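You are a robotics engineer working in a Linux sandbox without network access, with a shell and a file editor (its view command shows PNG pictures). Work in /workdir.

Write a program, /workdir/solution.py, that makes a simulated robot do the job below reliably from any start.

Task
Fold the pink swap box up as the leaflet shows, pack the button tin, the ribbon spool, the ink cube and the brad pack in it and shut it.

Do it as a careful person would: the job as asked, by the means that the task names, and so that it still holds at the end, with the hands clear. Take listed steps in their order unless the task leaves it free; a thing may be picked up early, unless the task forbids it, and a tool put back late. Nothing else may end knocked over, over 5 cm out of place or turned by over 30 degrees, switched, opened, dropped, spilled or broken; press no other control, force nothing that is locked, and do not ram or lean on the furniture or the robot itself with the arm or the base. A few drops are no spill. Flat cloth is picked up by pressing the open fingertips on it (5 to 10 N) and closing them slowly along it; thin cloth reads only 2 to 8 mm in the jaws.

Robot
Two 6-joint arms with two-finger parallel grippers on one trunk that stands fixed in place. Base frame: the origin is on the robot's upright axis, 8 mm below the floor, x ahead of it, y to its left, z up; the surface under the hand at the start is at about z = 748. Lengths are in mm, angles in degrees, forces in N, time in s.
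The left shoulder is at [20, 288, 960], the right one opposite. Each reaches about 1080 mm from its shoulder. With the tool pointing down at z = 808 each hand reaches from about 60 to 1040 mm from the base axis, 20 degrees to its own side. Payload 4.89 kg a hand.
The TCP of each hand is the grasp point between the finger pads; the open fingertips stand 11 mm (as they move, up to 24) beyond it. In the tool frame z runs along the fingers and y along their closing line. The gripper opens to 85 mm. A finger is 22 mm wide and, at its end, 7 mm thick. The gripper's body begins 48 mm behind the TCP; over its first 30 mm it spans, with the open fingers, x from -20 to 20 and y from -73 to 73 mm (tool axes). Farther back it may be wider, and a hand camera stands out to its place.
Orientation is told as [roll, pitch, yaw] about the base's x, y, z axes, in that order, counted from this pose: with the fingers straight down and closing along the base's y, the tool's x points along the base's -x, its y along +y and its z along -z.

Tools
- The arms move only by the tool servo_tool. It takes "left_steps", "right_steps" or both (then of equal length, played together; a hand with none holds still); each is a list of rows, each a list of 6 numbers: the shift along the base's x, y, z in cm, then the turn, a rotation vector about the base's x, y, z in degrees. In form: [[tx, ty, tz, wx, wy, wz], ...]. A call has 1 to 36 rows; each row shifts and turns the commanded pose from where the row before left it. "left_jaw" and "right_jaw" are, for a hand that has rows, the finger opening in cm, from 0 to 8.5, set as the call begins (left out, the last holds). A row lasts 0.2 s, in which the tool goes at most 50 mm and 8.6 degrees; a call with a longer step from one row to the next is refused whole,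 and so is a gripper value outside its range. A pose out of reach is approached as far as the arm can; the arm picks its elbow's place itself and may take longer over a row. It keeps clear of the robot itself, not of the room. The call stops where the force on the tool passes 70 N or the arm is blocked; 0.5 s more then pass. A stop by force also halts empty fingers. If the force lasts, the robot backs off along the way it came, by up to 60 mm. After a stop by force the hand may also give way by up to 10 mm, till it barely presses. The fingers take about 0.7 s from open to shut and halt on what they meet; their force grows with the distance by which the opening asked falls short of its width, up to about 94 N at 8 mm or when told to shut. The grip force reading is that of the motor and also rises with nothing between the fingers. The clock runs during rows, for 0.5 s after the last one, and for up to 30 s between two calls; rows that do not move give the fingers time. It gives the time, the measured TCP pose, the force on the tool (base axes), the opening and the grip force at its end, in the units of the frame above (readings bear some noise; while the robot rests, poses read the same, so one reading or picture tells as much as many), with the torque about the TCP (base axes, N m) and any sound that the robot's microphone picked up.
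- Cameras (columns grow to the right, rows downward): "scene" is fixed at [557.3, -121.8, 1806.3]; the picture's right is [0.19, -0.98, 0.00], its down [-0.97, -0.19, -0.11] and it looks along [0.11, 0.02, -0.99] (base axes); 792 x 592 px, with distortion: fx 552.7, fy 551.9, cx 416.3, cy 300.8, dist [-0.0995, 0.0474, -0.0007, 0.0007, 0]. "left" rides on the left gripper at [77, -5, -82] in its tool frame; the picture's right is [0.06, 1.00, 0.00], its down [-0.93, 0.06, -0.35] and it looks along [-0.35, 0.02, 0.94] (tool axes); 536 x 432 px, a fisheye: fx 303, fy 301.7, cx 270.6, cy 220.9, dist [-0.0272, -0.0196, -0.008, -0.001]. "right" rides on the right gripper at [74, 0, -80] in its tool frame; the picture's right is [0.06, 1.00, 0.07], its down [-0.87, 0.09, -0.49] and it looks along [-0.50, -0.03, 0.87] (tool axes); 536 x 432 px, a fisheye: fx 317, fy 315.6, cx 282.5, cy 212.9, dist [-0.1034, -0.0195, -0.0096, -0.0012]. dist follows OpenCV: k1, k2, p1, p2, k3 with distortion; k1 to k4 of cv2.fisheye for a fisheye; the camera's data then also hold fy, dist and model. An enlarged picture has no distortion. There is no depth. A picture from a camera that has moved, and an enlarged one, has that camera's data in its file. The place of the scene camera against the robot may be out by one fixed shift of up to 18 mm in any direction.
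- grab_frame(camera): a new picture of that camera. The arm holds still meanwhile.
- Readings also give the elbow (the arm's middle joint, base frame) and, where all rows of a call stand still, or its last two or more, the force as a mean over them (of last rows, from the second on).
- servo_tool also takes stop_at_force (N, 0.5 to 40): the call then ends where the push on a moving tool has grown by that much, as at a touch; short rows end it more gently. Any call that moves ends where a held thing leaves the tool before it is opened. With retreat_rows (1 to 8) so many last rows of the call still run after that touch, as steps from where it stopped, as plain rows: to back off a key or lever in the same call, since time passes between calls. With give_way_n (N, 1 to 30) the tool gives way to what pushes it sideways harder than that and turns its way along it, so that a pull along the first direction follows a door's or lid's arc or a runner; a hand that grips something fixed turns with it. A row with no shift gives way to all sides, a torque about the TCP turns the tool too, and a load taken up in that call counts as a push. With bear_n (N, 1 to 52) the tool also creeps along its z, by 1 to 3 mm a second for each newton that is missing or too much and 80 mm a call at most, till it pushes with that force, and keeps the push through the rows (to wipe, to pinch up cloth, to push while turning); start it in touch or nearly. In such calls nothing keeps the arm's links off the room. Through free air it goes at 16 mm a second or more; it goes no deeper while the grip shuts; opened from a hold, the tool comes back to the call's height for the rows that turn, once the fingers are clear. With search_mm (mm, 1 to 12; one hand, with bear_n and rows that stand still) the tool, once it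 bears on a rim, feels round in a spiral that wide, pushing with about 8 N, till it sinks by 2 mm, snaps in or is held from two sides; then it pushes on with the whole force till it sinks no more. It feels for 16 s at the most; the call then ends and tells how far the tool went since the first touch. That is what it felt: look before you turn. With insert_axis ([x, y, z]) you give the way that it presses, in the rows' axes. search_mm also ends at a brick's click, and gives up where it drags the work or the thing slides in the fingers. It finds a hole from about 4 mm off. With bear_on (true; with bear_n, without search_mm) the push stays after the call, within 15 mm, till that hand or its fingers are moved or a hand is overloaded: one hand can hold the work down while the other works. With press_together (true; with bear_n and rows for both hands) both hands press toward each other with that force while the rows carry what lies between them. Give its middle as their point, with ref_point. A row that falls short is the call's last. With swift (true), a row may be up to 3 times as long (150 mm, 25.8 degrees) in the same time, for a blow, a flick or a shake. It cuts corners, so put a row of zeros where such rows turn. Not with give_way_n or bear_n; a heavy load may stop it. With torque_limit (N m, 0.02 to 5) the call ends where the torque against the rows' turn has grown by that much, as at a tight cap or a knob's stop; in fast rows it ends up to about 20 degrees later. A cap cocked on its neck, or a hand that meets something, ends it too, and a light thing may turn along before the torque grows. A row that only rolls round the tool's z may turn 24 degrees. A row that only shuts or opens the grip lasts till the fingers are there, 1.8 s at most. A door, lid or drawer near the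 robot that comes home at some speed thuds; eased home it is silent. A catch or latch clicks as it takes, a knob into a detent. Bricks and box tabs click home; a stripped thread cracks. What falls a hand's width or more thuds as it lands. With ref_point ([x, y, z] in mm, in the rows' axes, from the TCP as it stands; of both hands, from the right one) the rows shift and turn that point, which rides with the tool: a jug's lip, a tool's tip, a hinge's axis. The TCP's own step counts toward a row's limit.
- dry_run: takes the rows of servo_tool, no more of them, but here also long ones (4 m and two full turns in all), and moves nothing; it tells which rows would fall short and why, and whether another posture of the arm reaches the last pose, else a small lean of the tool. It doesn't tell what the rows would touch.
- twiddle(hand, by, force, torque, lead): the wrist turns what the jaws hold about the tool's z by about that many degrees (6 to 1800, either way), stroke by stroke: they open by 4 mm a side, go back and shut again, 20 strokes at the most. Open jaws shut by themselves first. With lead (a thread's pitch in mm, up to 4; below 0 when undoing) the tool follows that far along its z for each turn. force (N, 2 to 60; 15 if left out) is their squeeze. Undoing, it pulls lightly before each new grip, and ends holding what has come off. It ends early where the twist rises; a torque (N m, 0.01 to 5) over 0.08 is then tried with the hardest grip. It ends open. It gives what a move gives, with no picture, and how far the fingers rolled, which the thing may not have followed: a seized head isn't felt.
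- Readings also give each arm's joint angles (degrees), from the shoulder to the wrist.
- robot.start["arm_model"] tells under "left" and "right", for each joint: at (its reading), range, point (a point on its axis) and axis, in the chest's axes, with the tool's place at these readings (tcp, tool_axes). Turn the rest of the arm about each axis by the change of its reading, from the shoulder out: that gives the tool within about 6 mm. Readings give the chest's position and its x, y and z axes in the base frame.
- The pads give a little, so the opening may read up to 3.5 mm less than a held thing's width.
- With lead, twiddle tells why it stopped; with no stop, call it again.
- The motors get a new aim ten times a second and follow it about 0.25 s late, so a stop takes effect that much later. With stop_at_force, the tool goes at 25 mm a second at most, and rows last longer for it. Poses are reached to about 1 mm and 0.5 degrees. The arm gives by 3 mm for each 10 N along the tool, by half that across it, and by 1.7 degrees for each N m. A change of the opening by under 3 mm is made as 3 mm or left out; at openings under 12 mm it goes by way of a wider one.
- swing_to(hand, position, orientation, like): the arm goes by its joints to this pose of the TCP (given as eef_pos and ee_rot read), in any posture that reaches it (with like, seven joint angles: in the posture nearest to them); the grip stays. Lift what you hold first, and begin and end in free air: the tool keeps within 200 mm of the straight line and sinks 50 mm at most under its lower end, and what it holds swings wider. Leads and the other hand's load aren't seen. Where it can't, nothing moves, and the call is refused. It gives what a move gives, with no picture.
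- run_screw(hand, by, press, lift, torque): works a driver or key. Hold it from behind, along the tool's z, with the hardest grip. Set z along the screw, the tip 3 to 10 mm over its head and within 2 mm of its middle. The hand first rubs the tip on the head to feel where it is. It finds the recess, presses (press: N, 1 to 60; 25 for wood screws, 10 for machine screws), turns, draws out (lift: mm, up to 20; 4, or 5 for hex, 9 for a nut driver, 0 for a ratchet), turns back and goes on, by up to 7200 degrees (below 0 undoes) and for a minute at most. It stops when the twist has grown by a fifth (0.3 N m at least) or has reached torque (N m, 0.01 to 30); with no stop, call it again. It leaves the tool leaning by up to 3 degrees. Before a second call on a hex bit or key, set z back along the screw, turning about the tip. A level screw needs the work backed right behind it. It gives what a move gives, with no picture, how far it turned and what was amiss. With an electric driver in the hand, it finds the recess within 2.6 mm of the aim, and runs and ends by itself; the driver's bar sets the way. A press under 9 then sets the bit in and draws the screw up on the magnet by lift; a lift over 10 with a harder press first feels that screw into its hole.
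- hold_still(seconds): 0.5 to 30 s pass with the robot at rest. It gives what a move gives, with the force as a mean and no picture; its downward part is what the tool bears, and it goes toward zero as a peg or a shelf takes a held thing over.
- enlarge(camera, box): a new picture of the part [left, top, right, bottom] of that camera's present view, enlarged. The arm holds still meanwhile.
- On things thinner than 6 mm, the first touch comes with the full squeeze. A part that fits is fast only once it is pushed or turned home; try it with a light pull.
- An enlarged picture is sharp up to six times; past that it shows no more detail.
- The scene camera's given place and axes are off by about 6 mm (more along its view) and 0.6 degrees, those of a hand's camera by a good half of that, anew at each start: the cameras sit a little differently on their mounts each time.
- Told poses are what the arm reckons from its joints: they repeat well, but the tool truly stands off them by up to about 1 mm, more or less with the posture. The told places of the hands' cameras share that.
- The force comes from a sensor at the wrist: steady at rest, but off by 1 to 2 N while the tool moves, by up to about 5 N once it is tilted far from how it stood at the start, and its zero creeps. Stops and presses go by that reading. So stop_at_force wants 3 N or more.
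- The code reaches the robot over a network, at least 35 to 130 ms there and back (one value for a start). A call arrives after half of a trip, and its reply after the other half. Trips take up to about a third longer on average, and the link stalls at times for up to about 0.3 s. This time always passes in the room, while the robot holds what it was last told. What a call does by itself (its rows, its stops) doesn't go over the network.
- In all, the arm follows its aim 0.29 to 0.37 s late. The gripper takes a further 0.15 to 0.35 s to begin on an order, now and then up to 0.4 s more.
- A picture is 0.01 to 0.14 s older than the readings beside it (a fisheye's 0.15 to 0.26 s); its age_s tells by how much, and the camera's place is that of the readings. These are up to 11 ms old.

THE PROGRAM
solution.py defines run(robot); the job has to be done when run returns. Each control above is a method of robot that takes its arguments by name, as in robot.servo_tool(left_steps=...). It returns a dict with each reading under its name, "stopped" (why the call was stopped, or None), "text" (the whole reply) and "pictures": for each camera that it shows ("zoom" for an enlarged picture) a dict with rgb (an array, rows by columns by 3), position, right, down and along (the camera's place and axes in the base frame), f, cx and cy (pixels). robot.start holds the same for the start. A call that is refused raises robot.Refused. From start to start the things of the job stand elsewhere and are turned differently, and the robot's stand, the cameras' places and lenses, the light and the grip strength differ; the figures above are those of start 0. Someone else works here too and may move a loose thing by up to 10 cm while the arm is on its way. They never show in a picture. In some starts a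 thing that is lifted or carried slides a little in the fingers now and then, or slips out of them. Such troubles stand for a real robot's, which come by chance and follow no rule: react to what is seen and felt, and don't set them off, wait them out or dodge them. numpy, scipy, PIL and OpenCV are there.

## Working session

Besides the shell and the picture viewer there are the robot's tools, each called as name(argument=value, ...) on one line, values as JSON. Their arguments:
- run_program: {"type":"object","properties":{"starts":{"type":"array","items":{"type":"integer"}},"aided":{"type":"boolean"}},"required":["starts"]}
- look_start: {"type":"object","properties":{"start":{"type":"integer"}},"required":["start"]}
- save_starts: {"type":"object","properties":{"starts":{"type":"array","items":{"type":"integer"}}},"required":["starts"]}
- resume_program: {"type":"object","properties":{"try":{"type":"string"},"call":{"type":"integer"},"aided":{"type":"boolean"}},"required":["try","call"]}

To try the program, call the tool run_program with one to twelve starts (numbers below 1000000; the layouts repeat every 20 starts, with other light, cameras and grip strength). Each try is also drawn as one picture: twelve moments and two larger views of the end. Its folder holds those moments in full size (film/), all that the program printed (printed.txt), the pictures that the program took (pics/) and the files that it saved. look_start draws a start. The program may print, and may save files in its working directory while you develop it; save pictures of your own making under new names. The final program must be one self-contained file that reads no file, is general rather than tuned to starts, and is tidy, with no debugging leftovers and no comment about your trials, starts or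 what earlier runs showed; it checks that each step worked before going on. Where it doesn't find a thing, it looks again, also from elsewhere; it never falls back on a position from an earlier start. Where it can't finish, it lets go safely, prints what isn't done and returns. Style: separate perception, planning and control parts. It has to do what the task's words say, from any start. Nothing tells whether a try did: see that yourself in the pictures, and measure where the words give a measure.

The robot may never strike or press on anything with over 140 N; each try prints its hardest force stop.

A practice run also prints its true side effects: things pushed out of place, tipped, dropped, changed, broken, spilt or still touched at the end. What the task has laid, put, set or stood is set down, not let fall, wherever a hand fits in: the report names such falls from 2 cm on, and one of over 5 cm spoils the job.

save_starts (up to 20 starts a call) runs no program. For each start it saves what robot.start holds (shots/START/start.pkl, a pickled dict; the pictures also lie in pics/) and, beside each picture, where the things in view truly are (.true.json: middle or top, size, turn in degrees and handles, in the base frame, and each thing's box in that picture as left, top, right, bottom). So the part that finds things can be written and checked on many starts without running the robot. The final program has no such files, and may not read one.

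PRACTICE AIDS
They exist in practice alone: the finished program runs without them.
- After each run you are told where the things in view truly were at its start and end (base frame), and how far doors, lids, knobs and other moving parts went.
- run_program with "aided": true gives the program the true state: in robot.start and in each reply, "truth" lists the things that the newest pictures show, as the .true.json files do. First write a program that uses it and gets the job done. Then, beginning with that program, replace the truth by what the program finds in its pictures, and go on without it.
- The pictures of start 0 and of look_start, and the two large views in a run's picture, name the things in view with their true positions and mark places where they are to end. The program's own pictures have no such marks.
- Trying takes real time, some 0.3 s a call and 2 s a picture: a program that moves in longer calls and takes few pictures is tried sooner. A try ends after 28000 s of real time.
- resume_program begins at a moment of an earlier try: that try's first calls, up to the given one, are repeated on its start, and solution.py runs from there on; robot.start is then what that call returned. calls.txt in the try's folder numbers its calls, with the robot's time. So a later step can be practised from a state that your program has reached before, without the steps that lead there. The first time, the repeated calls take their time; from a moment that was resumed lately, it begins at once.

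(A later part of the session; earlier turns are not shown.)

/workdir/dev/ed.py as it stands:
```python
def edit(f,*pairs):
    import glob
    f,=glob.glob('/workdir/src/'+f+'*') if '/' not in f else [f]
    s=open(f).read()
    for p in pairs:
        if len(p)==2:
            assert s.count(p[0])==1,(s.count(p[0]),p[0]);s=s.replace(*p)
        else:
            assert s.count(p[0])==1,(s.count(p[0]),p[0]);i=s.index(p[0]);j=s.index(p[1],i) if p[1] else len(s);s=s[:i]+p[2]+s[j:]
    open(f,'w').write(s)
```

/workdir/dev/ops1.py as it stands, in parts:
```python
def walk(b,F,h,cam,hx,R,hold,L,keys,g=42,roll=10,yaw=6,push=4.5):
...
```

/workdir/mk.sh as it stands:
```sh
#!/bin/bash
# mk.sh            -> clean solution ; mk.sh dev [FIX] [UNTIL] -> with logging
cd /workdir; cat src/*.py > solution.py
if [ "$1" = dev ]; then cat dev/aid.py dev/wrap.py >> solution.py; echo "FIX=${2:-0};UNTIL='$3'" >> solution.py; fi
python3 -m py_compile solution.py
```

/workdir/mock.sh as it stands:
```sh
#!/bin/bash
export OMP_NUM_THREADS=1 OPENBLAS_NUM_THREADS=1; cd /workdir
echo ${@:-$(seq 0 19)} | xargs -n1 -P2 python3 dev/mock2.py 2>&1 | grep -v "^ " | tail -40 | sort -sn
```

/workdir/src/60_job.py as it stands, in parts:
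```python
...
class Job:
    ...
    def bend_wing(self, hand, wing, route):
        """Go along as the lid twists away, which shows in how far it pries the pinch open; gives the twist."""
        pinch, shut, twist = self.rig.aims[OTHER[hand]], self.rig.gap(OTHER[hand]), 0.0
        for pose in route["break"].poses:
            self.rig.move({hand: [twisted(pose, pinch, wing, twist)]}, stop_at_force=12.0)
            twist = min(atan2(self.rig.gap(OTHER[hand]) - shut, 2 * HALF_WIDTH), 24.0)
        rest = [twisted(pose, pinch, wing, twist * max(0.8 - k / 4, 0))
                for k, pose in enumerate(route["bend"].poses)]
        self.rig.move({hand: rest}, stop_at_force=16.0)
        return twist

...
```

```bash
cd /workdir && python3 - <<'P'
exec(open('dev/ed.py').read())
edit('60',('"""Go along as the lid twists away, which shows in how far it pries the pinch open; gives the twist."""','"""Go along as the lid twists away, as told by how far it pries the pinch open; gives that twist."""'))
P
grep -n "exec(" dev/mock2.py | head -3; sed -i '0,/^exec(.*$/s//&\n_sw=Job.sweep_wing;Job.sweep_wing=lambda *a:_sw(*a)+4/' dev/mock2.py; sed -n 1,3p dev/mock2.py | cut -c1-150; (timeout 570 ./mock.sh > /tmp/mock.txt; sed 's/^\([0-9]*\) .* \([lr][0-9-]* S[0-9-]*:[0-9-]* S[0-9-]*:[0-9-]* S\)/\1 \2/' /tmp/mock.txt | cut -c1-130)
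```

```text
1:exec(open('/workdir/dev/off.py').read())
exec(open('/workdir/dev/off.py').read())
_sw=Job.sweep_wing;Job.sweep_wing=lambda *a:_sw(*a)+4
class Mock:
0 l39 S45:38 S-195:34 S150:32 Fr40 Fr39 Fr39 Fr39 l36 | t=496 calls=234 pics=67 cpu=58
1 l39 S15:39 S-90:33 S15:35 Fr39 Fr39 Fr39 Fr39 l36 | t=486 calls=234 pics=67 cpu=45
2 l39 S45:38 S-90:33 S30:35 Fr39 Fr39 Fr39 Fr39 l36 | t=490 calls=234 pics=67 cpu=54
3 l39 S75:37 S-90:32 S30:35 Fr39 Fr39 Fr39 Fr40 l36 | t=509 calls=248 pics=73 cpu=49
4 l39 S45:38 S-135:31 S60:34 Fr39 Fr40 Fr39 Fr39 l35 | t=491 calls=234 pics=67 cpu=53
5 l39 S45:28 S-75:33 S45:34 Fr39 Fr39 Fr39 Fr38 l35 | t=500 calls=241 pics=70 cpu=50
6 r39 S0:35 S-90:37 S150:14 Fr39 Fr39 Fr39 Fr37 l31 | t=509 calls=248 pics=73 cpu=51
7 l39 S45:38 S-90:32 S45:35 Fr39 Fr39 Fr39 Fr39 l36 | t=490 calls=234 pics=67 cpu=52
8 r39 S105:36 S-195:34 S150:14 Fr39 Fr39 Fr39 Fr36 l21 | t=512 calls=248 pics=73 cpu=56
9 l39 S90:31 S-75:33 S-15:35 Fr38 Fr39 Fr39 Fr39 l36 | t=513 calls=248 pics=73 cpu=48
10 l39 S90:24 S-75:36 S45:34 Fr39 Fr39 Fr39 Fr39 l35 | t=518 calls=248 pics=73 cpu=47
11 r39 S15:35 S-60:24 S75:30 Fr37 Fr36 Fr39 Fr34 r32 | t=494 calls=234 pics=67 cpu=39
12 r38 S30:38 S-150:35 S0:28 Fr30 Fr39 Fr39 Fr39 r28 | t=504 calls=241 pics=70 cpu=62
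13 l39 S-135:36 S45:27 S105:33 Fr39 Fr39 Fr39 Fr39 l36 | t=521 calls=255 pics=76 cpu=41
14 l38 S60:25 S-75:37 S45:34 Fr31 Fr37 Fr29 Fr35 l35 | t=530 calls=255 pics=76 cpu=50
15 l39 S0:39 S-150:31 S105:33 Fr39 Fr39 Fr39 Fr37 l36 | t=493 calls=234 pics=67 cpu=45
16 l39 S-15:39 S-90:32 S30:35 Fr38 Fr39 Fr39 Fr39 l35 | t=513 calls=248 pics=73 cpu=42
17 l39 S75:37 S-165:35 S75:34 Fl37 Fl39 Fl39 Fl39 l36 | t=505 calls=241 pics=70 cpu=38
18 r39 S105:30 S-75:31 S-15:27 Fr39 Fr39 Fr39 Fr22 r36 | t=505 calls=241 pics=70 cpu=37
19 r39 S15:34 S-90:37 S-15:19 Fr39 Fr39 Fr39 Fr38 r19 | t=505 calls=241 pics=70 cpu=67
```

```bash
cd /workdir && ./mk.sh && awk 'length>110{print FILENAME": "FNR": "length}' solution.py; python3 - <<'P'
import ast,re,collections
s=open('solution.py').read();t=ast.parse(s)
defs=[n.name for n in ast.walk(t) if isinstance(n,(ast.FunctionDef,ast.ClassDef))]+[x.id for n in t.body if isinstance(n,ast.Assign) for g in n.targets for x in ast.walk(g) if isinstance(x,ast.Name)]
print('unused',[d for d in defs if len(re.findall(r'\b'+d+r'\b',s))<2 and not d.startswith('__')])
print([l.strip()[:70] for l in s.splitlines() if re.search(r'\bprint\(|open\(|pickle|imwrite|truth|TODO|debug|start \d',l)])
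P
cp solution.py dev/solution_110.py; rm -rf dev/src_110; cp -r src dev/src_110; md5sum solution.py
```

```text
unused []
['print("The box is folded, packed and shut.")', 'print(f"Stopped: {trouble}. Not done: " + "; ".join(name for name, _ i']
33d8dced946878b3a4b07fc5497d6efa  solution.py
```

run_program(starts=[400,401,402,403,404,405,406,407,408,409], aided=false)

```text
start 400: the program ran to its end; ended at 857 s after 477 calls; force stops 0; side effects: none; picture: runs/110_start400/film.png
truly, at the start (base frame, mm): pink swap box middle [647.0, 40.0, 749.0], turned -36.0 degrees; button tin middle [781.0, -318.0, 763.0], turned -160.0 degrees; pink swap box inside top [648.0, 41.0, 751.0], turned -36.0 degrees; ribbon spool middle [644.0, -390.0, 763.0], turned 150.0 degrees; ink cube middle [686.0, -268.0, 763.0], turned -159.0 degrees; brad pack middle [728.0, -400.0, 762.0], turned 73.0 degrees; pink swap box left side middle [553.0, 108.0, 749.0], turned to 0.0 degrees (shut 90.0, open 0.0); supplies board middle [711.0, -353.0, 750.0], turned 154.0 degrees; pink swap box left back ear middle [615.0, 194.0, 749.0], turned to 0.0 degrees (shut 90.0, open 0.0); pink swap box left front ear middle [490.0, 21.0, 749.0], turned to -0.0 degrees (shut 90.0, open 0.0); pink swap box back wall middle [710.0, 126.0, 749.0], turned to -0.0 degrees (shut 90.0, open 0.0); pink swap box front wall middle [585.0, -47.0, 749.0], turned to -0.0 degrees (shut 90.0, open 0.0); pink swap box wall top middle [568.0, -70.0, 749.0], turned to -0.0 degrees (shut 90.0, open 0.0); pink swap box left lid wing middle [685.0, 274.0, 749.0], turned to 0.0 degrees (shut 90.0, open 0.0); pink swap box inner wall middle [552.0, -92.0, 749.0], turned to -0.0 degrees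 (shut 90.0, open 0.0); pink swap box lid middle [770.0, 209.0, 749.0], turned to 0.0 degrees (shut 90.0, open 0.0)
truly, at the end (base frame, mm): pink swap box middle [655.0, 41.0, 749.0], turned -36.0 degrees; button tin middle [615.0, 36.0, 761.0], turned -166.0 degrees; pink swap box inside top [656.0, 42.0, 751.0], turned -36.0 degrees; ribbon spool middle [651.0, 86.0, 760.0], turned 144.0 degrees; ink cube middle [665.0, -6.0, 761.0], turned -127.0 degrees; brad pack middle [705.0, 48.0, 759.0], turned 54.0 degrees; pink swap box wall top middle [608.0, -23.0, 799.0], turned to 91.4 degrees (shut 90.0, open 0.0); pink swap box left lid wing middle [589.0, 94.0, 777.0], turned to 96.3 degrees (shut 90.0, open 0.0); pink swap box left side middle [581.0, 94.0, 774.0], turned to 91.1 degrees (shut 90.0, open 0.0); pink swap box front wall middle [606.0, -26.0, 774.0], turned to 89.4 degrees (shut 90.0, open 0.0); pink swap box inner wall middle [611.0, -20.0, 774.0], turned to 87.8 degrees (shut 90.0, open 0.0); pink swap box lid flap middle [613.0, -16.0, 774.0], turned to 85.6 degrees (shut 90.0, open 0.0); pink swap box left back ear middle [650.0, 141.0, 774.0], turned to 89.5 degrees (shut 90.0, open 0.0); pink swap box left front ear middle [558.0, 14.0, 774.0], turned to 89.6 degrees (shut 90.0, open 0.0); pink swap box lid middle [659.0, 46.0, 797.0], turned to 94.1 degrees (shut 90.0, open 0.0); pink swap box back wall middle [703.0, 107.0, 774.0], turned to 87.6 degrees (shut 90.0, open 0.0)
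truly, parts that move: pink swap box left side turns from 90 (shut) to 0 (open) degrees: 0 at the start, 0 to 159.9 on the way, 91.1 at the end; pink swap box left back ear turns from 90 (shut) to 0 (open) degrees: 0 at the start, -75.2 to 151.8 on the way, 89.5 at the end; pink swap box left front ear turns from 90 (shut) to 0 (open) degrees: -0 at the start, -75.3 to 148.8 on the way, 89.6 at the end; pink swap box back wall turns from 90 (shut) to 0 (open) degrees: -0 at the start, -0.4 to 90.5 on the way, 87.6 at the end; pink swap box front wall turns from 90 (shut) to 0 (open) degrees: -0 at the start, -0 to 90.5 on the way, 89.4 at the end; pink swap box wall top turns from 90 (shut) to 0 (open) degrees: -0 at the start, -0 to 98.3 on the way, 91.4 at the end; pink swap box left lid wing turns from 90 (shut) to 0 (open) degrees: 0 at the start, 0 to 166.6 on the way, 96.3 at the end; pink swap box inner wall turns from 90 (shut) to 0 (open) degrees: -0 at the start, -0 to 111 on the way, 87.8 at the end
The box is folded, packed and shut.

start 401: the program ran to its end; ended at 588 s after 353 calls; force stops 1, the hardest at 70 N; side effects: none; picture: runs/110_start401/film.png
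truly, at the start (base frame, mm): pink swap box middle [570.0, 82.0, 737.0], turned 7.0 degrees; button tin middle [551.0, -240.0, 751.0], turned -163.0 degrees; pink swap box inside top [570.0, 84.0, 738.0], turned 7.0 degrees; ribbon spool middle [431.0, -270.0, 751.0], turned -162.0 degrees; ink cube middle [487.0, -202.0, 751.0], turned -45.0 degrees; brad pack middle [519.0, -313.0, 751.0], turned 20.0 degrees; supplies board middle [508.0, -251.0, 738.0], turned 156.0 degrees; pink swap box left side middle [454.0, 68.0, 737.0], turned to 0.0 degrees (shut 90.0, open 0.0); pink swap box front wall middle [583.0, -24.0, 737.0], turned to -0.0 degrees (shut 90.0, open 0.0); pink swap box back wall middle [557.0, 188.0, 737.0], turned to -0.0 degrees (shut 90.0, open 0.0); pink swap box wall top middle [586.0, -52.0, 737.0], turned to -0.0 degrees (shut 90.0, open 0.0); pink swap box right side middle [686.0, 97.0, 737.0], turned to 0.0 degrees (shut 90.0, open 0.0); pink swap box left front ear middle [467.0, -38.0, 737.0], turned to -0.0 degrees (shut 90.0, open 0.0); pink swap box left back ear middle [441.0, 174.0, 737.0], turned to 0.0 degrees (shut 90.0, open 0.0); pink swap box inner wall middle [590.0, -79.0, 737.0], turned to -0.0 degrees (shut 90.0, open 0.0); pink swap box right front ear middle [699.0, -10.0, 737.0], turned to -0.0 degrees (shut 90.0, open 0.0)
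truly, at the end (base frame, mm): pink swap box middle [576.0, 83.0, 737.0], turned 7.0 degrees; button tin middle [551.0, -240.0, 751.0], turned -163.0 degrees; pink swap box inside top [576.0, 84.0, 738.0], turned 7.0 degrees; ribbon spool middle [431.0, -270.0, 751.0], turned -162.0 degrees; ink cube middle [487.0, -202.0, 751.0], turned -45.0 degrees; brad pack middle [519.0, -313.0, 751.0], turned 20.0 degrees; pink swap box inner wall middle [588.0, -12.0, 796.0], turned to 79.7 degrees (shut 90.0, open 0.0); pink swap box wall top middle [590.0, -31.0, 779.0], turned to 14.7 degrees (shut 90.0, open 0.0); pink swap box left front ear middle [524.0, -1.0, 761.0], turned to 94.0 degrees (shut 90.0, open 0.0); pink swap box left back ear middle [504.0, 153.0, 761.0], turned to 89.1 degrees (shut 90.0, open 0.0); pink swap box left lid wing middle [444.0, 279.0, 737.0], turned to 0.3 degrees (shut 90.0, open 0.0); pink swap box front wall middle [588.0, -14.0, 757.0], turned to 51.7 degrees (shut 90.0, open 0.0); pink swap box left side middle [486.0, 71.0, 762.0], turned to 91.9 degrees (shut 90.0, open 0.0); pink swap box lid middle [550.0, 289.0, 737.0], turned to -0.1 degrees (shut 90.0, open 0.0); pink swap box back wall middle [563.0, 188.0, 737.0], turned to 0.1 degrees (shut 90.0, open 0.0); pink swap box right back ear middle [628.0, 169.0, 761.0], turned to 87.0 degrees (shut 90.0, open 0.0)
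truly, parts that move: pink swap box left side turns from 90 (shut) to 0 (open) degrees: 0 at the start, 0 to 159.2 on the way, 91.9 at the end; pink swap box front wall turns from 90 (shut) to 0 (open) degrees: -0 at the start, -0 to 90.5 on the way, 51.7 at the end; pink swap box back wall turns from 90 (shut) to 0 (open) degrees: -0 at the start, -0 to 4.9 on the way, 0.1 at the end; pink swap box wall top turns from 90 (shut) to 0 (open) degrees: -0 at the start, -5.3 to 98.9 on the way, 14.7 at the end; pink swap box right side turns from 90 (shut) to 0 (open) degrees: 0 at the start, 0 to 158.8 on the way, 91.9 at the end; pink swap box left front ear turns from 90 (shut) to 0 (open) degrees: -0 at the start, -73.2 to 150 on the way, 94 at the end; pink swap box left back ear turns from 90 (shut) to 0 (open) degrees: 0 at the start, -73.2 to 152.6 on the way, 89.1 at the end; pink swap box inner wall turns from 90 (shut) to 0 (open) degrees: -0 at the start, -0 to 136.4 on the way, 79.7 at the end
Stopped: the tabs wedge on the base. Not done: lock the front wall over the ears; raise the back wall; fold the lid's wings and flap; pack the button tin; pack the ribbon spool; pack the ink cube; pack the brad pack; shut the box.

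start 402: the program ran to its end; ended at 828 s after 441 calls; force stops 0; side effects: none; picture: runs/110_start402/film.png
truly, at the start (base frame, mm): pink swap box middle [619.0, 73.0, 750.0], turned -22.0 degrees; button tin middle [644.0, -370.0, 765.0], turned 70.0 degrees; pink swap box inside top [620.0, 75.0, 752.0], turned -22.0 degrees; ribbon spool middle [596.0, -256.0, 764.0], turned -110.0 degrees; ink cube middle [679.0, -313.0, 765.0], turned 156.0 degrees; brad pack middle [579.0, -330.0, 764.0], turned -95.0 degrees; pink swap box left side middle [511.0, 117.0, 750.0], turned to 0.0 degrees (shut 90.0, open 0.0); supplies board middle [641.0, -311.0, 752.0], turned 66.0 degrees; pink swap box front wall middle [579.0, -26.0, 750.0], turned to -0.0 degrees (shut 90.0, open 0.0); pink swap box left front ear middle [470.0, 18.0, 750.0], turned to -0.0 degrees (shut 90.0, open 0.0); pink swap box wall top middle [568.0, -52.0, 750.0], turned to -0.0 degrees (shut 90.0, open 0.0); pink swap box inner wall middle [557.0, -78.0, 750.0], turned to -0.0 degrees (shut 90.0, open 0.0); pink swap box back wall middle [659.0, 172.0, 750.0], turned to -0.0 degrees (shut 90.0, open 0.0); pink swap box left back ear middle [551.0, 215.0, 750.0], turned to 0.0 degrees (shut 90.0, open 0.0); pink swap box right side middle [727.0, 29.0, 750.0], turned to 0.0 degrees (shut 90.0, open 0.0); pink swap box right front ear middle [686.0, -71.0, 750.0], turned to -0.0 degrees (shut 90.0, open 0.0)
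truly, at the end (base frame, mm): pink swap box middle [629.0, 71.0, 750.0], turned -38.0 degrees; button tin middle [588.0, 66.0, 762.0], turned 93.0 degrees; pink swap box inside top [630.0, 73.0, 752.0], turned -38.0 degrees; ribbon spool middle [625.0, 118.0, 761.0], turned -117.0 degrees; ink cube middle [637.0, 23.0, 762.0], turned 142.0 degrees; brad pack middle [676.0, 76.0, 760.0], turned -128.0 degrees; pink swap box wall top middle [581.0, 9.0, 800.0], turned to 92.3 degrees (shut 90.0, open 0.0); pink swap box left lid wing middle [564.0, 127.0, 778.0], turned to 95.9 degrees (shut 90.0, open 0.0); pink swap box left side middle [556.0, 127.0, 775.0], turned to 90.0 degrees (shut 90.0, open 0.0); pink swap box front wall middle [579.0, 6.0, 775.0], turned to 89.4 degrees (shut 90.0, open 0.0); pink swap box inner wall middle [583.0, 12.0, 775.0], turned to 86.8 degrees (shut 90.0, open 0.0); pink swap box lid flap middle [586.0, 16.0, 774.0], turned to 85.2 degrees (shut 90.0, open 0.0); pink swap box left back ear middle [626.0, 172.0, 775.0], turned to 89.5 degrees (shut 90.0, open 0.0); pink swap box left front ear middle [532.0, 47.0, 775.0], turned to 89.6 degrees (shut 90.0, open 0.0); pink swap box lid middle [633.0, 77.0, 797.0], turned to 94.5 degrees (shut 90.0, open 0.0); pink swap box back wall middle [679.0, 137.0, 775.0], turned to 87.6 degrees (shut 90.0, open 0.0)
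truly, parts that move: pink swap box left side turns from 90 (shut) to 0 (open) degrees: 0 at the start, 0 to 158.7 on the way, 90 at the end; pink swap box front wall turns from 90 (shut) to 0 (open) degrees: -0 at the start, -0 to 90.5 on the way, 89.4 at the end; pink swap box left front ear turns from 90 (shut) to 0 (open) degrees: -0 at the start, -71.5 to 147.1 on the way, 89.6 at the end; pink swap box wall top turns from 90 (shut) to 0 (open) degrees: -0 at the start, -0 to 98.1 on the way, 92.3 at the end; pink swap box inner wall turns from 90 (shut) to 0 (open) degrees: -0 at the start, -0 to 113.1 on the way, 86.8 at the end; pink swap box back wall turns from 90 (shut) to 0 (open) degrees: -0 at the start, -0.5 to 90.5 on the way, 87.6 at the end; pink swap box left back ear turns from 90 (shut) to 0 (open) degrees: 0 at the start, -71.5 to 153 on the way, 89.5 at the end; pink swap box right side turns from 90 (shut) to 0 (open) degrees: 0 at the start, 0 to 158.9 on the way, 90.1 at the end
The box is folded, packed and shut.

start 403: the program ran to its end; ended at 827 s after 476 calls; force stops 0; side effects: none; picture: runs/110_start403/film.png
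truly, at the start (base frame, mm): pink swap box middle [583.0, 54.0, 750.0], turned -56.0 degrees; button tin middle [498.0, -277.0, 764.0], turned -164.0 degrees; pink swap box inside top [585.0, 55.0, 752.0], turned -56.0 degrees; ribbon spool middle [620.0, -291.0, 764.0], turned 59.0 degrees; ink cube middle [562.0, -307.0, 765.0], turned 2.0 degrees; brad pack middle [530.0, -212.0, 764.0], turned -130.0 degrees; pink swap box front wall middle [494.0, -5.0, 750.0], turned to -0.0 degrees (shut 90.0, open 0.0); pink swap box wall top middle [471.0, -21.0, 750.0], turned to -0.0 degrees (shut 90.0, open 0.0); pink swap box left side middle [519.0, 151.0, 750.0], turned to 0.0 degrees (shut 90.0, open 0.0); pink swap box right side middle [648.0, -43.0, 750.0], turned to 0.0 degrees (shut 90.0, open 0.0); pink swap box inner wall middle [448.0, -36.0, 750.0], turned to -0.0 degrees (shut 90.0, open 0.0); pink swap box back wall middle [672.0, 113.0, 750.0], turned to -0.0 degrees (shut 90.0, open 0.0); pink swap box left front ear middle [429.0, 92.0, 750.0], turned to -0.0 degrees (shut 90.0, open 0.0); pink swap box right front ear middle [558.0, -103.0, 750.0], turned to -0.0 degrees (shut 90.0, open 0.0); pink swap box left back ear middle [607.0, 210.0, 750.0], turned to 0.0 degrees (shut 90.0, open 0.0); pink swap box right back ear middle [736.0, 16.0, 750.0], turned to 0.0 degrees (shut 90.0, open 0.0)
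truly, at the end (base frame, mm): pink swap box middle [589.0, 25.0, 750.0], turned -41.0 degrees; button tin middle [550.0, 23.0, 761.0], turned -143.0 degrees; pink swap box inside top [590.0, 27.0, 752.0], turned -41.0 degrees; ribbon spool middle [594.0, 76.0, 761.0], turned 79.0 degrees; ink cube middle [597.0, -23.0, 762.0], turned -40.0 degrees; brad pack middle [642.0, 30.0, 761.0], turned -131.0 degrees; pink swap box wall top middle [538.0, -34.0, 800.0], turned to 93.4 degrees (shut 90.0, open 0.0); pink swap box left lid wing middle [528.0, 85.0, 777.0], turned to 94.6 degrees (shut 90.0, open 0.0); pink swap box left side middle [521.0, 86.0, 775.0], turned to 90.2 degrees (shut 90.0, open 0.0); pink swap box front wall middle [535.0, -36.0, 775.0], turned to 89.4 degrees (shut 90.0, open 0.0); pink swap box inner wall middle [540.0, -31.0, 775.0], turned to 85.8 degrees (shut 90.0, open 0.0); pink swap box right front ear middle [584.0, -75.0, 775.0], turned to 89.6 degrees (shut 90.0, open 0.0); pink swap box lid flap middle [543.0, -27.0, 773.0], turned to 84.9 degrees (shut 90.0, open 0.0); pink swap box left back ear middle [593.0, 126.0, 775.0], turned to 89.5 degrees (shut 90.0, open 0.0); pink swap box left front ear middle [491.0, 7.0, 775.0], turned to 89.6 degrees (shut 90.0, open 0.0); pink swap box lid middle [594.0, 31.0, 797.0], turned to 94.8 degrees (shut 90.0, open 0.0)
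truly, parts that move: pink swap box front wall turns from 90 (shut) to 0 (open) degrees: -0 at the start, -0 to 90.5 on the way, 89.4 at the end; pink swap box wall top turns from 90 (shut) to 0 (open) degrees: -0 at the start, -0 to 98.2 on the way, 93.4 at the end; pink swap box left side turns from 90 (shut) to 0 (open) degrees: 0 at the start, 0 to 159.8 on the way, 90.2 at the end; pink swap box right side turns from 90 (shut) to 0 (open) degrees: 0 at the start, 0 to 159.4 on the way, 90.1 at the end; pink swap box inner wall turns from 90 (shut) to 0 (open) degrees: -0 at the start, -0 to 118.1 on the way, 85.8 at the end; pink swap box back wall turns from 90 (shut) to 0 (open) degrees: -0 at the start, -0.4 to 90.5 on the way, 87.7 at the end; pink swap box left front ear turns from 90 (shut) to 0 (open) degrees: -0 at the start, -75 to 146.9 on the way, 89.6 at the end; pink swap box right front ear turns from 90 (shut) to 0 (open) degrees: -0 at the start, -73.9 to 147.2 on the way, 89.6 at the end
The box is folded, packed and shut.

start 404: the program ran to its end; ended at 779 s after 459 calls; force stops 0; side effects: none; picture: runs/110_start404/film.png
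truly, at the start (base frame, mm): pink swap box middle [565.0, 141.0, 734.0], turned -13.0 degrees; button tin middle [577.0, -287.0, 748.0], turned 39.0 degrees; pink swap box inside top [566.0, 143.0, 736.0], turned -13.0 degrees; ribbon spool middle [639.0, -171.0, 749.0], turned -131.0 degrees; ink cube middle [648.0, -253.0, 748.0], turned 100.0 degrees; brad pack middle [554.0, -194.0, 748.0], turned -144.0 degrees; pink swap box right back ear middle [703.0, 218.0, 734.0], turned to 0.0 degrees (shut 90.0, open 0.0); pink swap box right lid wing middle [717.0, 323.0, 734.0], turned to 0.0 degrees (shut 90.0, open 0.0); pink swap box back wall middle [590.0, 245.0, 734.0], turned to -0.0 degrees (shut 90.0, open 0.0); pink swap box right side middle [679.0, 114.0, 734.0], turned to 0.0 degrees (shut 90.0, open 0.0); supplies board middle [603.0, -240.0, 736.0], turned 19.0 degrees; pink swap box lid middle [613.0, 344.0, 734.0], turned to 0.0 degrees (shut 90.0, open 0.0); pink swap box lid flap middle [635.0, 438.0, 734.0], turned to 0.0 degrees (shut 90.0, open 0.0); pink swap box right front ear middle [654.0, 10.0, 734.0], turned to -0.0 degrees (shut 90.0, open 0.0); pink swap box left back ear middle [476.0, 271.0, 734.0], turned to 0.0 degrees (shut 90.0, open 0.0); pink swap box left lid wing middle [510.0, 371.0, 734.0], turned to 0.0 degrees (shut 90.0, open 0.0)
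truly, at the end (base frame, mm): pink swap box middle [576.0, 137.0, 734.0], turned -45.0 degrees; button tin middle [538.0, 139.0, 745.0], turned 24.0 degrees; pink swap box inside top [578.0, 138.0, 736.0], turned -45.0 degrees; ribbon spool middle [581.0, 186.0, 746.0], turned -146.0 degrees; ink cube middle [581.0, 93.0, 745.0], turned 135.0 degrees; brad pack middle [629.0, 138.0, 745.0], turned -135.0 degrees; pink swap box wall top middle [521.0, 82.0, 784.0], turned to 92.9 degrees (shut 90.0, open 0.0); pink swap box left side middle [512.0, 201.0, 759.0], turned to 91.4 degrees (shut 90.0, open 0.0); pink swap box left lid wing middle [520.0, 200.0, 762.0], turned to 96.5 degrees (shut 90.0, open 0.0); pink swap box right front ear middle [565.0, 38.0, 759.0], turned to 89.6 degrees (shut 90.0, open 0.0); pink swap box front wall middle [519.0, 79.0, 759.0], turned to 89.4 degrees (shut 90.0, open 0.0); pink swap box inner wall middle [524.0, 84.0, 759.0], turned to 86.3 degrees (shut 90.0, open 0.0); pink swap box lid flap middle [527.0, 87.0, 757.0], turned to 85.0 degrees (shut 90.0, open 0.0); pink swap box left back ear middle [587.0, 237.0, 758.0], turned to 89.5 degrees (shut 90.0, open 0.0); pink swap box lid middle [581.0, 142.0, 781.0], turned to 94.7 degrees (shut 90.0, open 0.0); pink swap box right side middle [641.0, 72.0, 759.0], turned to 90.1 degrees (shut 90.0, open 0.0)
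truly, parts that move: pink swap box right back ear turns from 90 (shut) to 0 (open) degrees: 0 at the start, -71.3 to 150.6 on the way, 89.5 at the end; pink swap box right lid wing turns from 90 (shut) to 0 (open) degrees: 0 at the start, 0 to 161.8 on the way, 94 at the end; pink swap box back wall turns from 90 (shut) to 0 (open) degrees: -0 at the start, -0.2 to 90.5 on the way, 87.7 at the end; pink swap box right side turns from 90 (shut) to 0 (open) degrees: 0 at the start, 0 to 158.7 on the way, 90.1 at the end; pink swap box lid turns from 90 (shut) to 0 (open) degrees: 0 at the start, -0.1 to 94.7 on the way, 94.7 at the end; pink swap box lid flap turns from 90 (shut) to 0 (open) degrees: 0 at the start, -3 to 116.6 on the way, 85 at the end; pink swap box right front ear turns from 90 (shut) to 0 (open) degrees: -0 at the start, -71.3 to 147.4 on the way, 89.6 at the end; pink swap box left back ear turns from 90 (shut) to 0 (open) degrees: 0 at the start, -75.7 to 158 on the way, 89.5 at the end
The box is folded, packed and shut.

start 405: the program ran to its end; ended at 791 s after 445 calls; force stops 0; side effects: none; picture: runs/110_start405/film.png
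truly, at the start (base frame, mm): pink swap box middle [506.0, -50.0, 750.0], turned -35.0 degrees; button tin middle [501.0, -291.0, 765.0], turned -13.0 degrees; pink swap box inside top [507.0, -49.0, 752.0], turned -35.0 degrees; ribbon spool middle [617.0, -351.0, 764.0], turned 139.0 degrees; ink cube middle [584.0, -260.0, 764.0], turned -81.0 degrees; brad pack middle [546.0, -365.0, 763.0], turned 142.0 degrees; pink swap box lid middle [624.0, 121.0, 750.0], turned to 0.0 degrees (shut 90.0, open 0.0); pink swap box right lid wing middle [713.0, 63.0, 750.0], turned to 0.0 degrees (shut 90.0, open 0.0); pink swap box back wall middle [566.0, 38.0, 750.0], turned to -0.0 degrees (shut 90.0, open 0.0); pink swap box right back ear middle [662.0, -29.0, 750.0], turned to 0.0 degrees (shut 90.0, open 0.0); pink swap box lid flap middle [679.0, 201.0, 750.0], turned to 0.0 degrees (shut 90.0, open 0.0); pink swap box left lid wing middle [539.0, 184.0, 750.0], turned to 0.0 degrees (shut 90.0, open 0.0); pink swap box left back ear middle [470.0, 104.0, 750.0], turned to 0.0 degrees (shut 90.0, open 0.0); pink swap box right side middle [602.0, -117.0, 750.0], turned to 0.0 degrees (shut 90.0, open 0.0); supplies board middle [570.0, -330.0, 752.0], turned 109.0 degrees; pink swap box left side middle [410.0, 16.0, 750.0], turned to 0.0 degrees (shut 90.0, open 0.0)
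truly, at the end (base frame, mm): pink swap box middle [516.0, -35.0, 750.0], turned -21.0 degrees; button tin middle [479.0, -46.0, 762.0], turned -5.0 degrees; pink swap box inside top [516.0, -33.0, 752.0], turned -21.0 degrees; ribbon spool middle [501.0, 13.0, 761.0], turned 147.0 degrees; ink cube middle [537.0, -72.0, 761.0], turned -111.0 degrees; brad pack middle [562.0, -9.0, 760.0], turned 69.0 degrees; pink swap box wall top middle [487.0, -108.0, 800.0], turned to 90.6 degrees (shut 90.0, open 0.0); pink swap box left back ear middle [485.0, 61.0, 775.0], turned to 89.5 degrees (shut 90.0, open 0.0); pink swap box left front ear middle [430.0, -86.0, 775.0], turned to 89.6 degrees (shut 90.0, open 0.0); pink swap box front wall middle [486.0, -111.0, 775.0], turned to 89.4 degrees (shut 90.0, open 0.0); pink swap box inner wall middle [489.0, -105.0, 776.0], turned to 88.6 degrees (shut 90.0, open 0.0); pink swap box left lid wing middle [438.0, 0.0, 778.0], turned to 95.4 degrees (shut 90.0, open 0.0); pink swap box lid flap middle [490.0, -100.0, 775.0], turned to 85.4 degrees (shut 90.0, open 0.0); pink swap box left side middle [431.0, -2.0, 775.0], turned to 91.4 degrees (shut 90.0, open 0.0); pink swap box back wall middle [546.0, 42.0, 775.0], turned to 87.6 degrees (shut 90.0, open 0.0); pink swap box lid middle [518.0, -28.0, 798.0], turned to 94.3 degrees (shut 90.0, open 0.0)
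truly, parts that move: pink swap box lid turns from 90 (shut) to 0 (open) degrees: 0 at the start, 0 to 94.3 on the way, 94.3 at the end; pink swap box right lid wing turns from 90 (shut) to 0 (open) degrees: 0 at the start, 0 to 162.1 on the way, 94.2 at the end; pink swap box back wall turns from 90 (shut) to 0 (open) degrees: -0 at the start, -0.1 to 90.5 on the way, 87.6 at the end; pink swap box right back ear turns from 90 (shut) to 0 (open) degrees: 0 at the start, -71.8 to 149.7 on the way, 89.5 at the end; pink swap box lid flap turns from 90 (shut) to 0 (open) degrees: 0 at the start, -1.8 to 114.3 on the way, 85.4 at the end; pink swap box left lid wing turns from 90 (shut) to 0 (open) degrees: 0 at the start, 0 to 164 on the way, 95.4 at the end; pink swap box left back ear turns from 90 (shut) to 0 (open) degrees: 0 at the start, -72.7 to 151.7 on the way, 89.5 at the end; pink swap box right side turns from 90 (shut) to 0 (open) degrees: 0 at the start, 0 to 158.8 on the way, 91.4 at the end
The box is folded, packed and shut.

start 406: the program ran to its end; ended at 788 s after 451 calls; force stops 0; side effects: none; picture: runs/110_start406/film.png
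truly, at the start (base frame, mm): pink swap box middle [611.0, -58.0, 740.0], turned -109.0 degrees; button tin middle [693.0, -408.0, 753.0], turned -71.0 degrees; pink swap box inside top [612.0, -59.0, 741.0], turned -109.0 degrees; ribbon spool middle [616.0, -286.0, 753.0], turned 48.0 degrees; ink cube middle [628.0, -364.0, 754.0], turned 37.0 degrees; brad pack middle [698.0, -310.0, 752.0], turned -52.0 degrees; pink swap box left side middle [649.0, 52.0, 740.0], turned to 0.0 degrees (shut 90.0, open 0.0); pink swap box left front ear middle [547.0, 87.0, 740.0], turned to -0.0 degrees (shut 90.0, open 0.0); pink swap box left back ear middle [749.0, 17.0, 740.0], turned to 0.0 degrees (shut 90.0, open 0.0); pink swap box front wall middle [510.0, -24.0, 740.0], turned to -0.0 degrees (shut 90.0, open 0.0); pink swap box back wall middle [712.0, -93.0, 740.0], turned to -0.0 degrees (shut 90.0, open 0.0); pink swap box wall top middle [483.0, -14.0, 740.0], turned to -0.0 degrees (shut 90.0, open 0.0); pink swap box inner wall middle [457.0, -5.0, 740.0], turned to -0.0 degrees (shut 90.0, open 0.0); pink swap box left lid wing middle [845.0, -27.0, 740.0], turned to 0.0 degrees (shut 90.0, open 0.0); supplies board middle [661.0, -345.0, 741.0], turned -104.0 degrees; pink swap box right side middle [573.0, -169.0, 740.0], turned to 0.0 degrees (shut 90.0, open 0.0)
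truly, at the end (base frame, mm): pink swap box middle [572.0, -45.0, 740.0], turned -49.0 degrees; button tin middle [535.0, -39.0, 750.0], turned -59.0 degrees; pink swap box inside top [573.0, -44.0, 741.0], turned -49.0 degrees; ribbon spool middle [579.0, 3.0, 751.0], turned 59.0 degrees; ink cube middle [573.0, -91.0, 751.0], turned 41.0 degrees; brad pack middle [624.0, -46.0, 750.0], turned -139.0 degrees; pink swap box wall top middle [513.0, -97.0, 789.0], turned to 93.5 degrees (shut 90.0, open 0.0); pink swap box left lid wing middle [520.0, 22.0, 768.0], turned to 97.4 degrees (shut 90.0, open 0.0); pink swap box left side middle [512.0, 24.0, 765.0], turned to 90.7 degrees (shut 90.0, open 0.0); pink swap box front wall middle [511.0, -99.0, 765.0], turned to 89.5 degrees (shut 90.0, open 0.0); pink swap box right front ear middle [554.0, -143.0, 764.0], turned to 89.6 degrees (shut 90.0, open 0.0); pink swap box inner wall middle [516.0, -94.0, 765.0], turned to 85.7 degrees (shut 90.0, open 0.0); pink swap box lid flap middle [519.0, -91.0, 764.0], turned to 85.5 degrees (shut 90.0, open 0.0); pink swap box left back ear middle [590.0, 54.0, 764.0], turned to 89.5 degrees (shut 90.0, open 0.0); pink swap box lid middle [578.0, -40.0, 787.0], turned to 94.2 degrees (shut 90.0, open 0.0); pink swap box back wall middle [634.0, 9.0, 765.0], turned to 87.6 degrees (shut 90.0, open 0.0)
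truly, parts that move: pink swap box left side turns from 90 (shut) to 0 (open) degrees: 0 at the start, 0 to 159.7 on the way, 90.7 at the end; pink swap box left front ear turns from 90 (shut) to 0 (open) degrees: -0 at the start, -74.7 to 149.1 on the way, 89.6 at the end; pink swap box left back ear turns from 90 (shut) to 0 (open) degrees: 0 at the start, -74.7 to 149.9 on the way, 89.5 at the end; pink swap box front wall turns from 90 (shut) to 0 (open) degrees: -0 at the start, -0 to 90.5 on the way, 89.5 at the end; pink swap box back wall turns from 90 (shut) to 0 (open) degrees: -0 at the start, -0.3 to 90.5 on the way, 87.6 at the end; pink swap box wall top turns from 90 (shut) to 0 (open) degrees: -0 at the start, -0 to 97.8 on the way, 93.5 at the end; pink swap box inner wall turns from 90 (shut) to 0 (open) degrees: -0 at the start, -0 to 109.8 on the way, 85.7 at the end; pink swap box left lid wing turns from 90 (shut) to 0 (open) degrees: 0 at the start, 0 to 167 on the way, 97.4 at the end
The box is folded, packed and shut.

start 407: the program ran to its end; ended at 300 s after 145 calls; force stops 0; side effects: none; picture: runs/110_start407/film.png
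truly, at the start (base frame, mm): pink swap box middle [679.0, -21.0, 731.0], turned -33.0 degrees; button tin middle [634.0, -370.0, 745.0], turned -161.0 degrees; pink swap box inside top [680.0, -19.0, 733.0], turned -33.0 degrees; ribbon spool middle [752.0, -381.0, 745.0], turned -21.0 degrees; ink cube middle [744.0, -321.0, 745.0], turned -60.0 degrees; brad pack middle [690.0, -459.0, 745.0], turned -147.0 degrees; pink swap box left side middle [582.0, 43.0, 731.0], turned to 0.0 degrees (shut 90.0, open 0.0); pink swap box left back ear middle [640.0, 132.0, 731.0], turned to 0.0 degrees (shut 90.0, open 0.0); pink swap box left front ear middle [523.0, -47.0, 731.0], turned to -0.0 degrees (shut 90.0, open 0.0); pink swap box back wall middle [738.0, 69.0, 731.0], turned to -0.0 degrees (shut 90.0, open 0.0); pink swap box front wall middle [621.0, -110.0, 731.0], turned to -0.0 degrees (shut 90.0, open 0.0); pink swap box left lid wing middle [707.0, 215.0, 731.0], turned to 0.0 degrees (shut 90.0, open 0.0); supplies board middle [716.0, -378.0, 733.0], turned 118.0 degrees; pink swap box wall top middle [605.0, -134.0, 731.0], turned to -0.0 degrees (shut 90.0, open 0.0); pink swap box inner wall middle [590.0, -157.0, 731.0], turned to -0.0 degrees (shut 90.0, open 0.0); pink swap box lid middle [794.0, 154.0, 731.0], turned to 0.0 degrees (shut 90.0, open 0.0)
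truly, at the end (base frame, mm): pink swap box middle [681.0, -19.0, 732.0], turned -33.0 degrees; button tin middle [634.0, -370.0, 745.0], turned -161.0 degrees; pink swap box inside top [682.0, -18.0, 733.0], turned -33.0 degrees; ribbon spool middle [752.0, -381.0, 745.0], turned -21.0 degrees; ink cube middle [744.0, -321.0, 745.0], turned -60.0 degrees; brad pack middle [690.0, -459.0, 745.0], turned -147.0 degrees; pink swap box left back ear middle [641.0, 126.0, 754.0], turned to -41.8 degrees (shut 90.0, open 0.0); pink swap box left side middle [602.0, 33.0, 756.0], turned to 82.7 degrees (shut 90.0, open 0.0); pink swap box left front ear middle [582.0, -49.0, 760.0], turned to 88.4 degrees (shut 90.0, open 0.0); pink swap box inner wall middle [591.0, -155.0, 732.0], turned to -0.0 degrees (shut 90.0, open 0.0); pink swap box wall top middle [606.0, -132.0, 732.0], turned to -0.0 degrees (shut 90.0, open 0.0); pink swap box front wall middle [622.0, -108.0, 732.0], turned to 0.0 degrees (shut 90.0, open 0.0); pink swap box right front ear middle [716.0, -163.0, 757.0], turned to -39.6 degrees (shut 90.0, open 0.0); pink swap box left lid wing middle [708.0, 216.0, 732.0], turned to 0.0 degrees (shut 90.0, open 0.0); pink swap box back wall middle [740.0, 70.0, 732.0], turned to 0.0 degrees (shut 90.0, open 0.0); pink swap box right side middle [756.0, -69.0, 757.0], turned to 92.7 degrees (shut 90.0, open 0.0)
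truly, parts that move: pink swap box left side turns from 90 (shut) to 0 (open) degrees: 0 at the start, 0 to 160 on the way, 82.7 at the end; pink swap box left back ear turns from 90 (shut) to 0 (open) degrees: 0 at the start, -75.7 to 0 on the way, -41.8 at the end; pink swap box left front ear turns from 90 (shut) to 0 (open) degrees: -0 at the start, -75.8 to 149 on the way, 88.4 at the end; pink swap box back wall turns from 90 (shut) to 0 (open) degrees: -0 at the start, -0 to -0 on the way, 0 at the end; pink swap box front wall turns from 90 (shut) to 0 (open) degrees: -0 at the start, -0 to -0 on the way, 0 at the end; pink swap box left lid wing turns from 90 (shut) to 0 (open) degrees: 0 at the start, 0 to 0 on the way, 0 at the end; pink swap box wall top turns from 90 (shut) to 0 (open) degrees: -0 at the start, -0 to -0 on the way, -0 at the end; pink swap box inner wall turns from 90 (shut) to 0 (open) degrees: -0 at the start, -0 to -0 on the way, -0 at the end
Stopped: it did not come out right. Not done: fold in the left front ear; fold in the left back ear; fold in the right front ear; fold in the right back ear; square the left side; square the right side; raise the front wall; lock the front wall over the ears; raise the back wall; fold the lid's wings and flap; pack the button tin; pack the ribbon spool; pack the ink cube; pack the brad pack; shut the box.

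start 408: the program ran to its end; ended at 885 s after 504 calls; force stops 0; side effects: none; picture: runs/110_start408/film.png
truly, at the start (base frame, mm): pink swap box middle [593.0, -113.0, 751.0], turned -109.0 degrees; button tin middle [682.0, -403.0, 765.0], turned 18.0 degrees; pink swap box inside top [595.0, -114.0, 752.0], turned -109.0 degrees; ribbon spool middle [644.0, -327.0, 765.0], turned -37.0 degrees; ink cube middle [577.0, -334.0, 765.0], turned 96.0 degrees; brad pack middle [583.0, -442.0, 763.0], turned 3.0 degrees; pink swap box left front ear middle [529.0, 32.0, 751.0], turned to -0.0 degrees (shut 90.0, open 0.0); pink swap box left side middle [631.0, -3.0, 751.0], turned to 0.0 degrees (shut 90.0, open 0.0); pink swap box front wall middle [492.0, -79.0, 751.0], turned to -0.0 degrees (shut 90.0, open 0.0); pink swap box wall top middle [465.0, -69.0, 751.0], turned to -0.0 degrees (shut 90.0, open 0.0); pink swap box inner wall middle [439.0, -60.0, 751.0], turned to -0.0 degrees (shut 90.0, open 0.0); pink swap box left back ear middle [731.0, -38.0, 751.0], turned to 0.0 degrees (shut 90.0, open 0.0); pink swap box back wall middle [694.0, -148.0, 751.0], turned to -0.0 degrees (shut 90.0, open 0.0); pink swap box right front ear middle [453.0, -188.0, 751.0], turned to -0.0 degrees (shut 90.0, open 0.0); pink swap box right side middle [555.0, -224.0, 751.0], turned to 0.0 degrees (shut 90.0, open 0.0); pink swap box right back ear middle [655.0, -258.0, 751.0], turned to 0.0 degrees (shut 90.0, open 0.0)
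truly, at the end (base frame, mm): pink swap box middle [582.0, -98.0, 751.0], turned -48.0 degrees; button tin middle [540.0, -97.0, 762.0], turned 30.0 degrees; pink swap box inside top [583.0, -97.0, 752.0], turned -48.0 degrees; ribbon spool middle [588.0, -50.0, 762.0], turned -26.0 degrees; ink cube middle [584.0, -145.0, 762.0], turned 42.0 degrees; brad pack middle [632.0, -101.0, 761.0], turned 41.0 degrees; pink swap box wall top middle [523.0, -151.0, 800.0], turned to 93.9 degrees (shut 90.0, open 0.0); pink swap box left lid wing middle [528.0, -32.0, 779.0], turned to 95.7 degrees (shut 90.0, open 0.0); pink swap box left side middle [521.0, -30.0, 776.0], turned to 91.0 degrees (shut 90.0, open 0.0); pink swap box front wall middle [521.0, -153.0, 776.0], turned to 89.5 degrees (shut 90.0, open 0.0); pink swap box inner wall middle [526.0, -148.0, 776.0], turned to 85.2 degrees (shut 90.0, open 0.0); pink swap box lid flap middle [529.0, -145.0, 775.0], turned to 85.3 degrees (shut 90.0, open 0.0); pink swap box left back ear middle [598.0, 1.0, 775.0], turned to 89.5 degrees (shut 90.0, open 0.0); pink swap box left front ear middle [482.0, -104.0, 775.0], turned to 89.6 degrees (shut 90.0, open 0.0); pink swap box lid middle [587.0, -94.0, 798.0], turned to 94.4 degrees (shut 90.0, open 0.0); pink swap box back wall middle [643.0, -43.0, 776.0], turned to 87.6 degrees (shut 90.0, open 0.0)
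truly, parts that move: pink swap box left front ear turns from 90 (shut) to 0 (open) degrees: -0 at the start, -74.5 to 149.2 on the way, 89.6 at the end; pink swap box left side turns from 90 (shut) to 0 (open) degrees: 0 at the start, 0 to 159.6 on the way, 91 at the end; pink swap box front wall turns from 90 (shut) to 0 (open) degrees: -0 at the start, -0 to 90.5 on the way, 89.5 at the end; pink swap box wall top turns from 90 (shut) to 0 (open) degrees: -0 at the start, -0 to 97.9 on the way, 93.9 at the end; pink swap box inner wall turns from 90 (shut) to 0 (open) degrees: -0 at the start, -0 to 106.7 on the way, 85.2 at the end; pink swap box left back ear turns from 90 (shut) to 0 (open) degrees: 0 at the start, -74.5 to 150.2 on the way, 89.5 at the end; pink swap box back wall turns from 90 (shut) to 0 (open) degrees: -0 at the start, -0.1 to 90.5 on the way, 87.6 at the end; pink swap box right front ear turns from 90 (shut) to 0 (open) degrees: -0 at the start, -74.7 to 151.5 on the way, 89.6 at the end
The box is folded, packed and shut.

start 409: the program ran to its end; ended at 785 s after 457 calls; force stops 0; side effects: none; picture: runs/110_start409/film.png
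truly, at the start (base frame, mm): pink swap box middle [544.0, 93.0, 747.0], turned -70.0 degrees; button tin middle [441.0, -205.0, 761.0], turned 14.0 degrees; pink swap box inside top [545.0, 94.0, 748.0], turned -70.0 degrees; ribbon spool middle [474.0, -332.0, 761.0], turned 78.0 degrees; ink cube middle [434.0, -261.0, 761.0], turned -11.0 degrees; brad pack middle [524.0, -224.0, 760.0], turned -120.0 degrees; supplies board middle [471.0, -258.0, 748.0], turned -120.0 degrees; pink swap box back wall middle [644.0, 129.0, 747.0], turned to -0.0 degrees (shut 90.0, open 0.0); pink swap box left side middle [505.0, 203.0, 747.0], turned to 0.0 degrees (shut 90.0, open 0.0); pink swap box left back ear middle [605.0, 238.0, 747.0], turned to 0.0 degrees (shut 90.0, open 0.0); pink swap box right side middle [583.0, -17.0, 747.0], turned to 0.0 degrees (shut 90.0, open 0.0); pink swap box right back ear middle [683.0, 19.0, 747.0], turned to 0.0 degrees (shut 90.0, open 0.0); pink swap box lid middle [740.0, 163.0, 747.0], turned to 0.0 degrees (shut 90.0, open 0.0); pink swap box front wall middle [443.0, 57.0, 747.0], turned to -0.0 degrees (shut 90.0, open 0.0); pink swap box left lid wing middle [707.0, 264.0, 747.0], turned to 0.0 degrees (shut 90.0, open 0.0); pink swap box left front ear middle [403.0, 166.0, 747.0], turned to -0.0 degrees (shut 90.0, open 0.0)
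truly, at the end (base frame, mm): pink swap box middle [490.0, 51.0, 747.0], turned -73.0 degrees; button tin middle [457.0, 70.0, 758.0], turned -28.0 degrees; pink swap box inside top [492.0, 51.0, 748.0], turned -73.0 degrees; ribbon spool middle [517.0, 89.0, 758.0], turned 65.0 degrees; ink cube middle [473.0, 7.0, 758.0], turned 17.0 degrees; brad pack middle [536.0, 27.0, 757.0], turned -163.0 degrees; pink swap box right front ear middle [433.0, -31.0, 772.0], turned to 89.6 degrees (shut 90.0, open 0.0); pink swap box wall top middle [415.0, 28.0, 796.0], turned to 92.4 degrees (shut 90.0, open 0.0); pink swap box left side middle [464.0, 138.0, 772.0], turned to 91.3 degrees (shut 90.0, open 0.0); pink swap box left lid wing middle [470.0, 133.0, 774.0], turned to 96.8 degrees (shut 90.0, open 0.0); pink swap box right side middle [516.0, -37.0, 772.0], turned to 90.0 degrees (shut 90.0, open 0.0); pink swap box right lid wing middle [519.0, -31.0, 774.0], turned to 92.5 degrees (shut 90.0, open 0.0); pink swap box front wall middle [412.0, 27.0, 772.0], turned to 89.4 degrees (shut 90.0, open 0.0); pink swap box inner wall middle [418.0, 29.0, 772.0], turned to 86.8 degrees (shut 90.0, open 0.0); pink swap box lid flap middle [423.0, 31.0, 770.0], turned to 85.2 degrees (shut 90.0, open 0.0); pink swap box lid middle [497.0, 53.0, 794.0], turned to 94.6 degrees (shut 90.0, open 0.0)
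truly, parts that move: pink swap box back wall turns from 90 (shut) to 0 (open) degrees: -0 at the start, -0.3 to 90.5 on the way, 87.6 at the end; pink swap box left side turns from 90 (shut) to 0 (open) degrees: 0 at the start, 0 to 159.2 on the way, 91.3 at the end; pink swap box left back ear turns from 90 (shut) to 0 (open) degrees: 0 at the start, -73 to 150.7 on the way, 89.5 at the end; pink swap box right side turns from 90 (shut) to 0 (open) degrees: 0 at the start, 0 to 158.6 on the way, 90 at the end; pink swap box right back ear turns from 90 (shut) to 0 (open) degrees: 0 at the start, -71 to 150.6 on the way, 89.5 at the end; pink swap box lid turns from 90 (shut) to 0 (open) degrees: 0 at the start, 0 to 94.6 on the way, 94.6 at the end; pink swap box front wall turns from 90 (shut) to 0 (open) degrees: -0 at the start, -0 to 90.5 on the way, 89.4 at the end; pink swap box left lid wing turns from 90 (shut) to 0 (open) degrees: 0 at the start, 0 to 166.2 on the way, 96.8 at the end
The box is folded, packed and shut.
```

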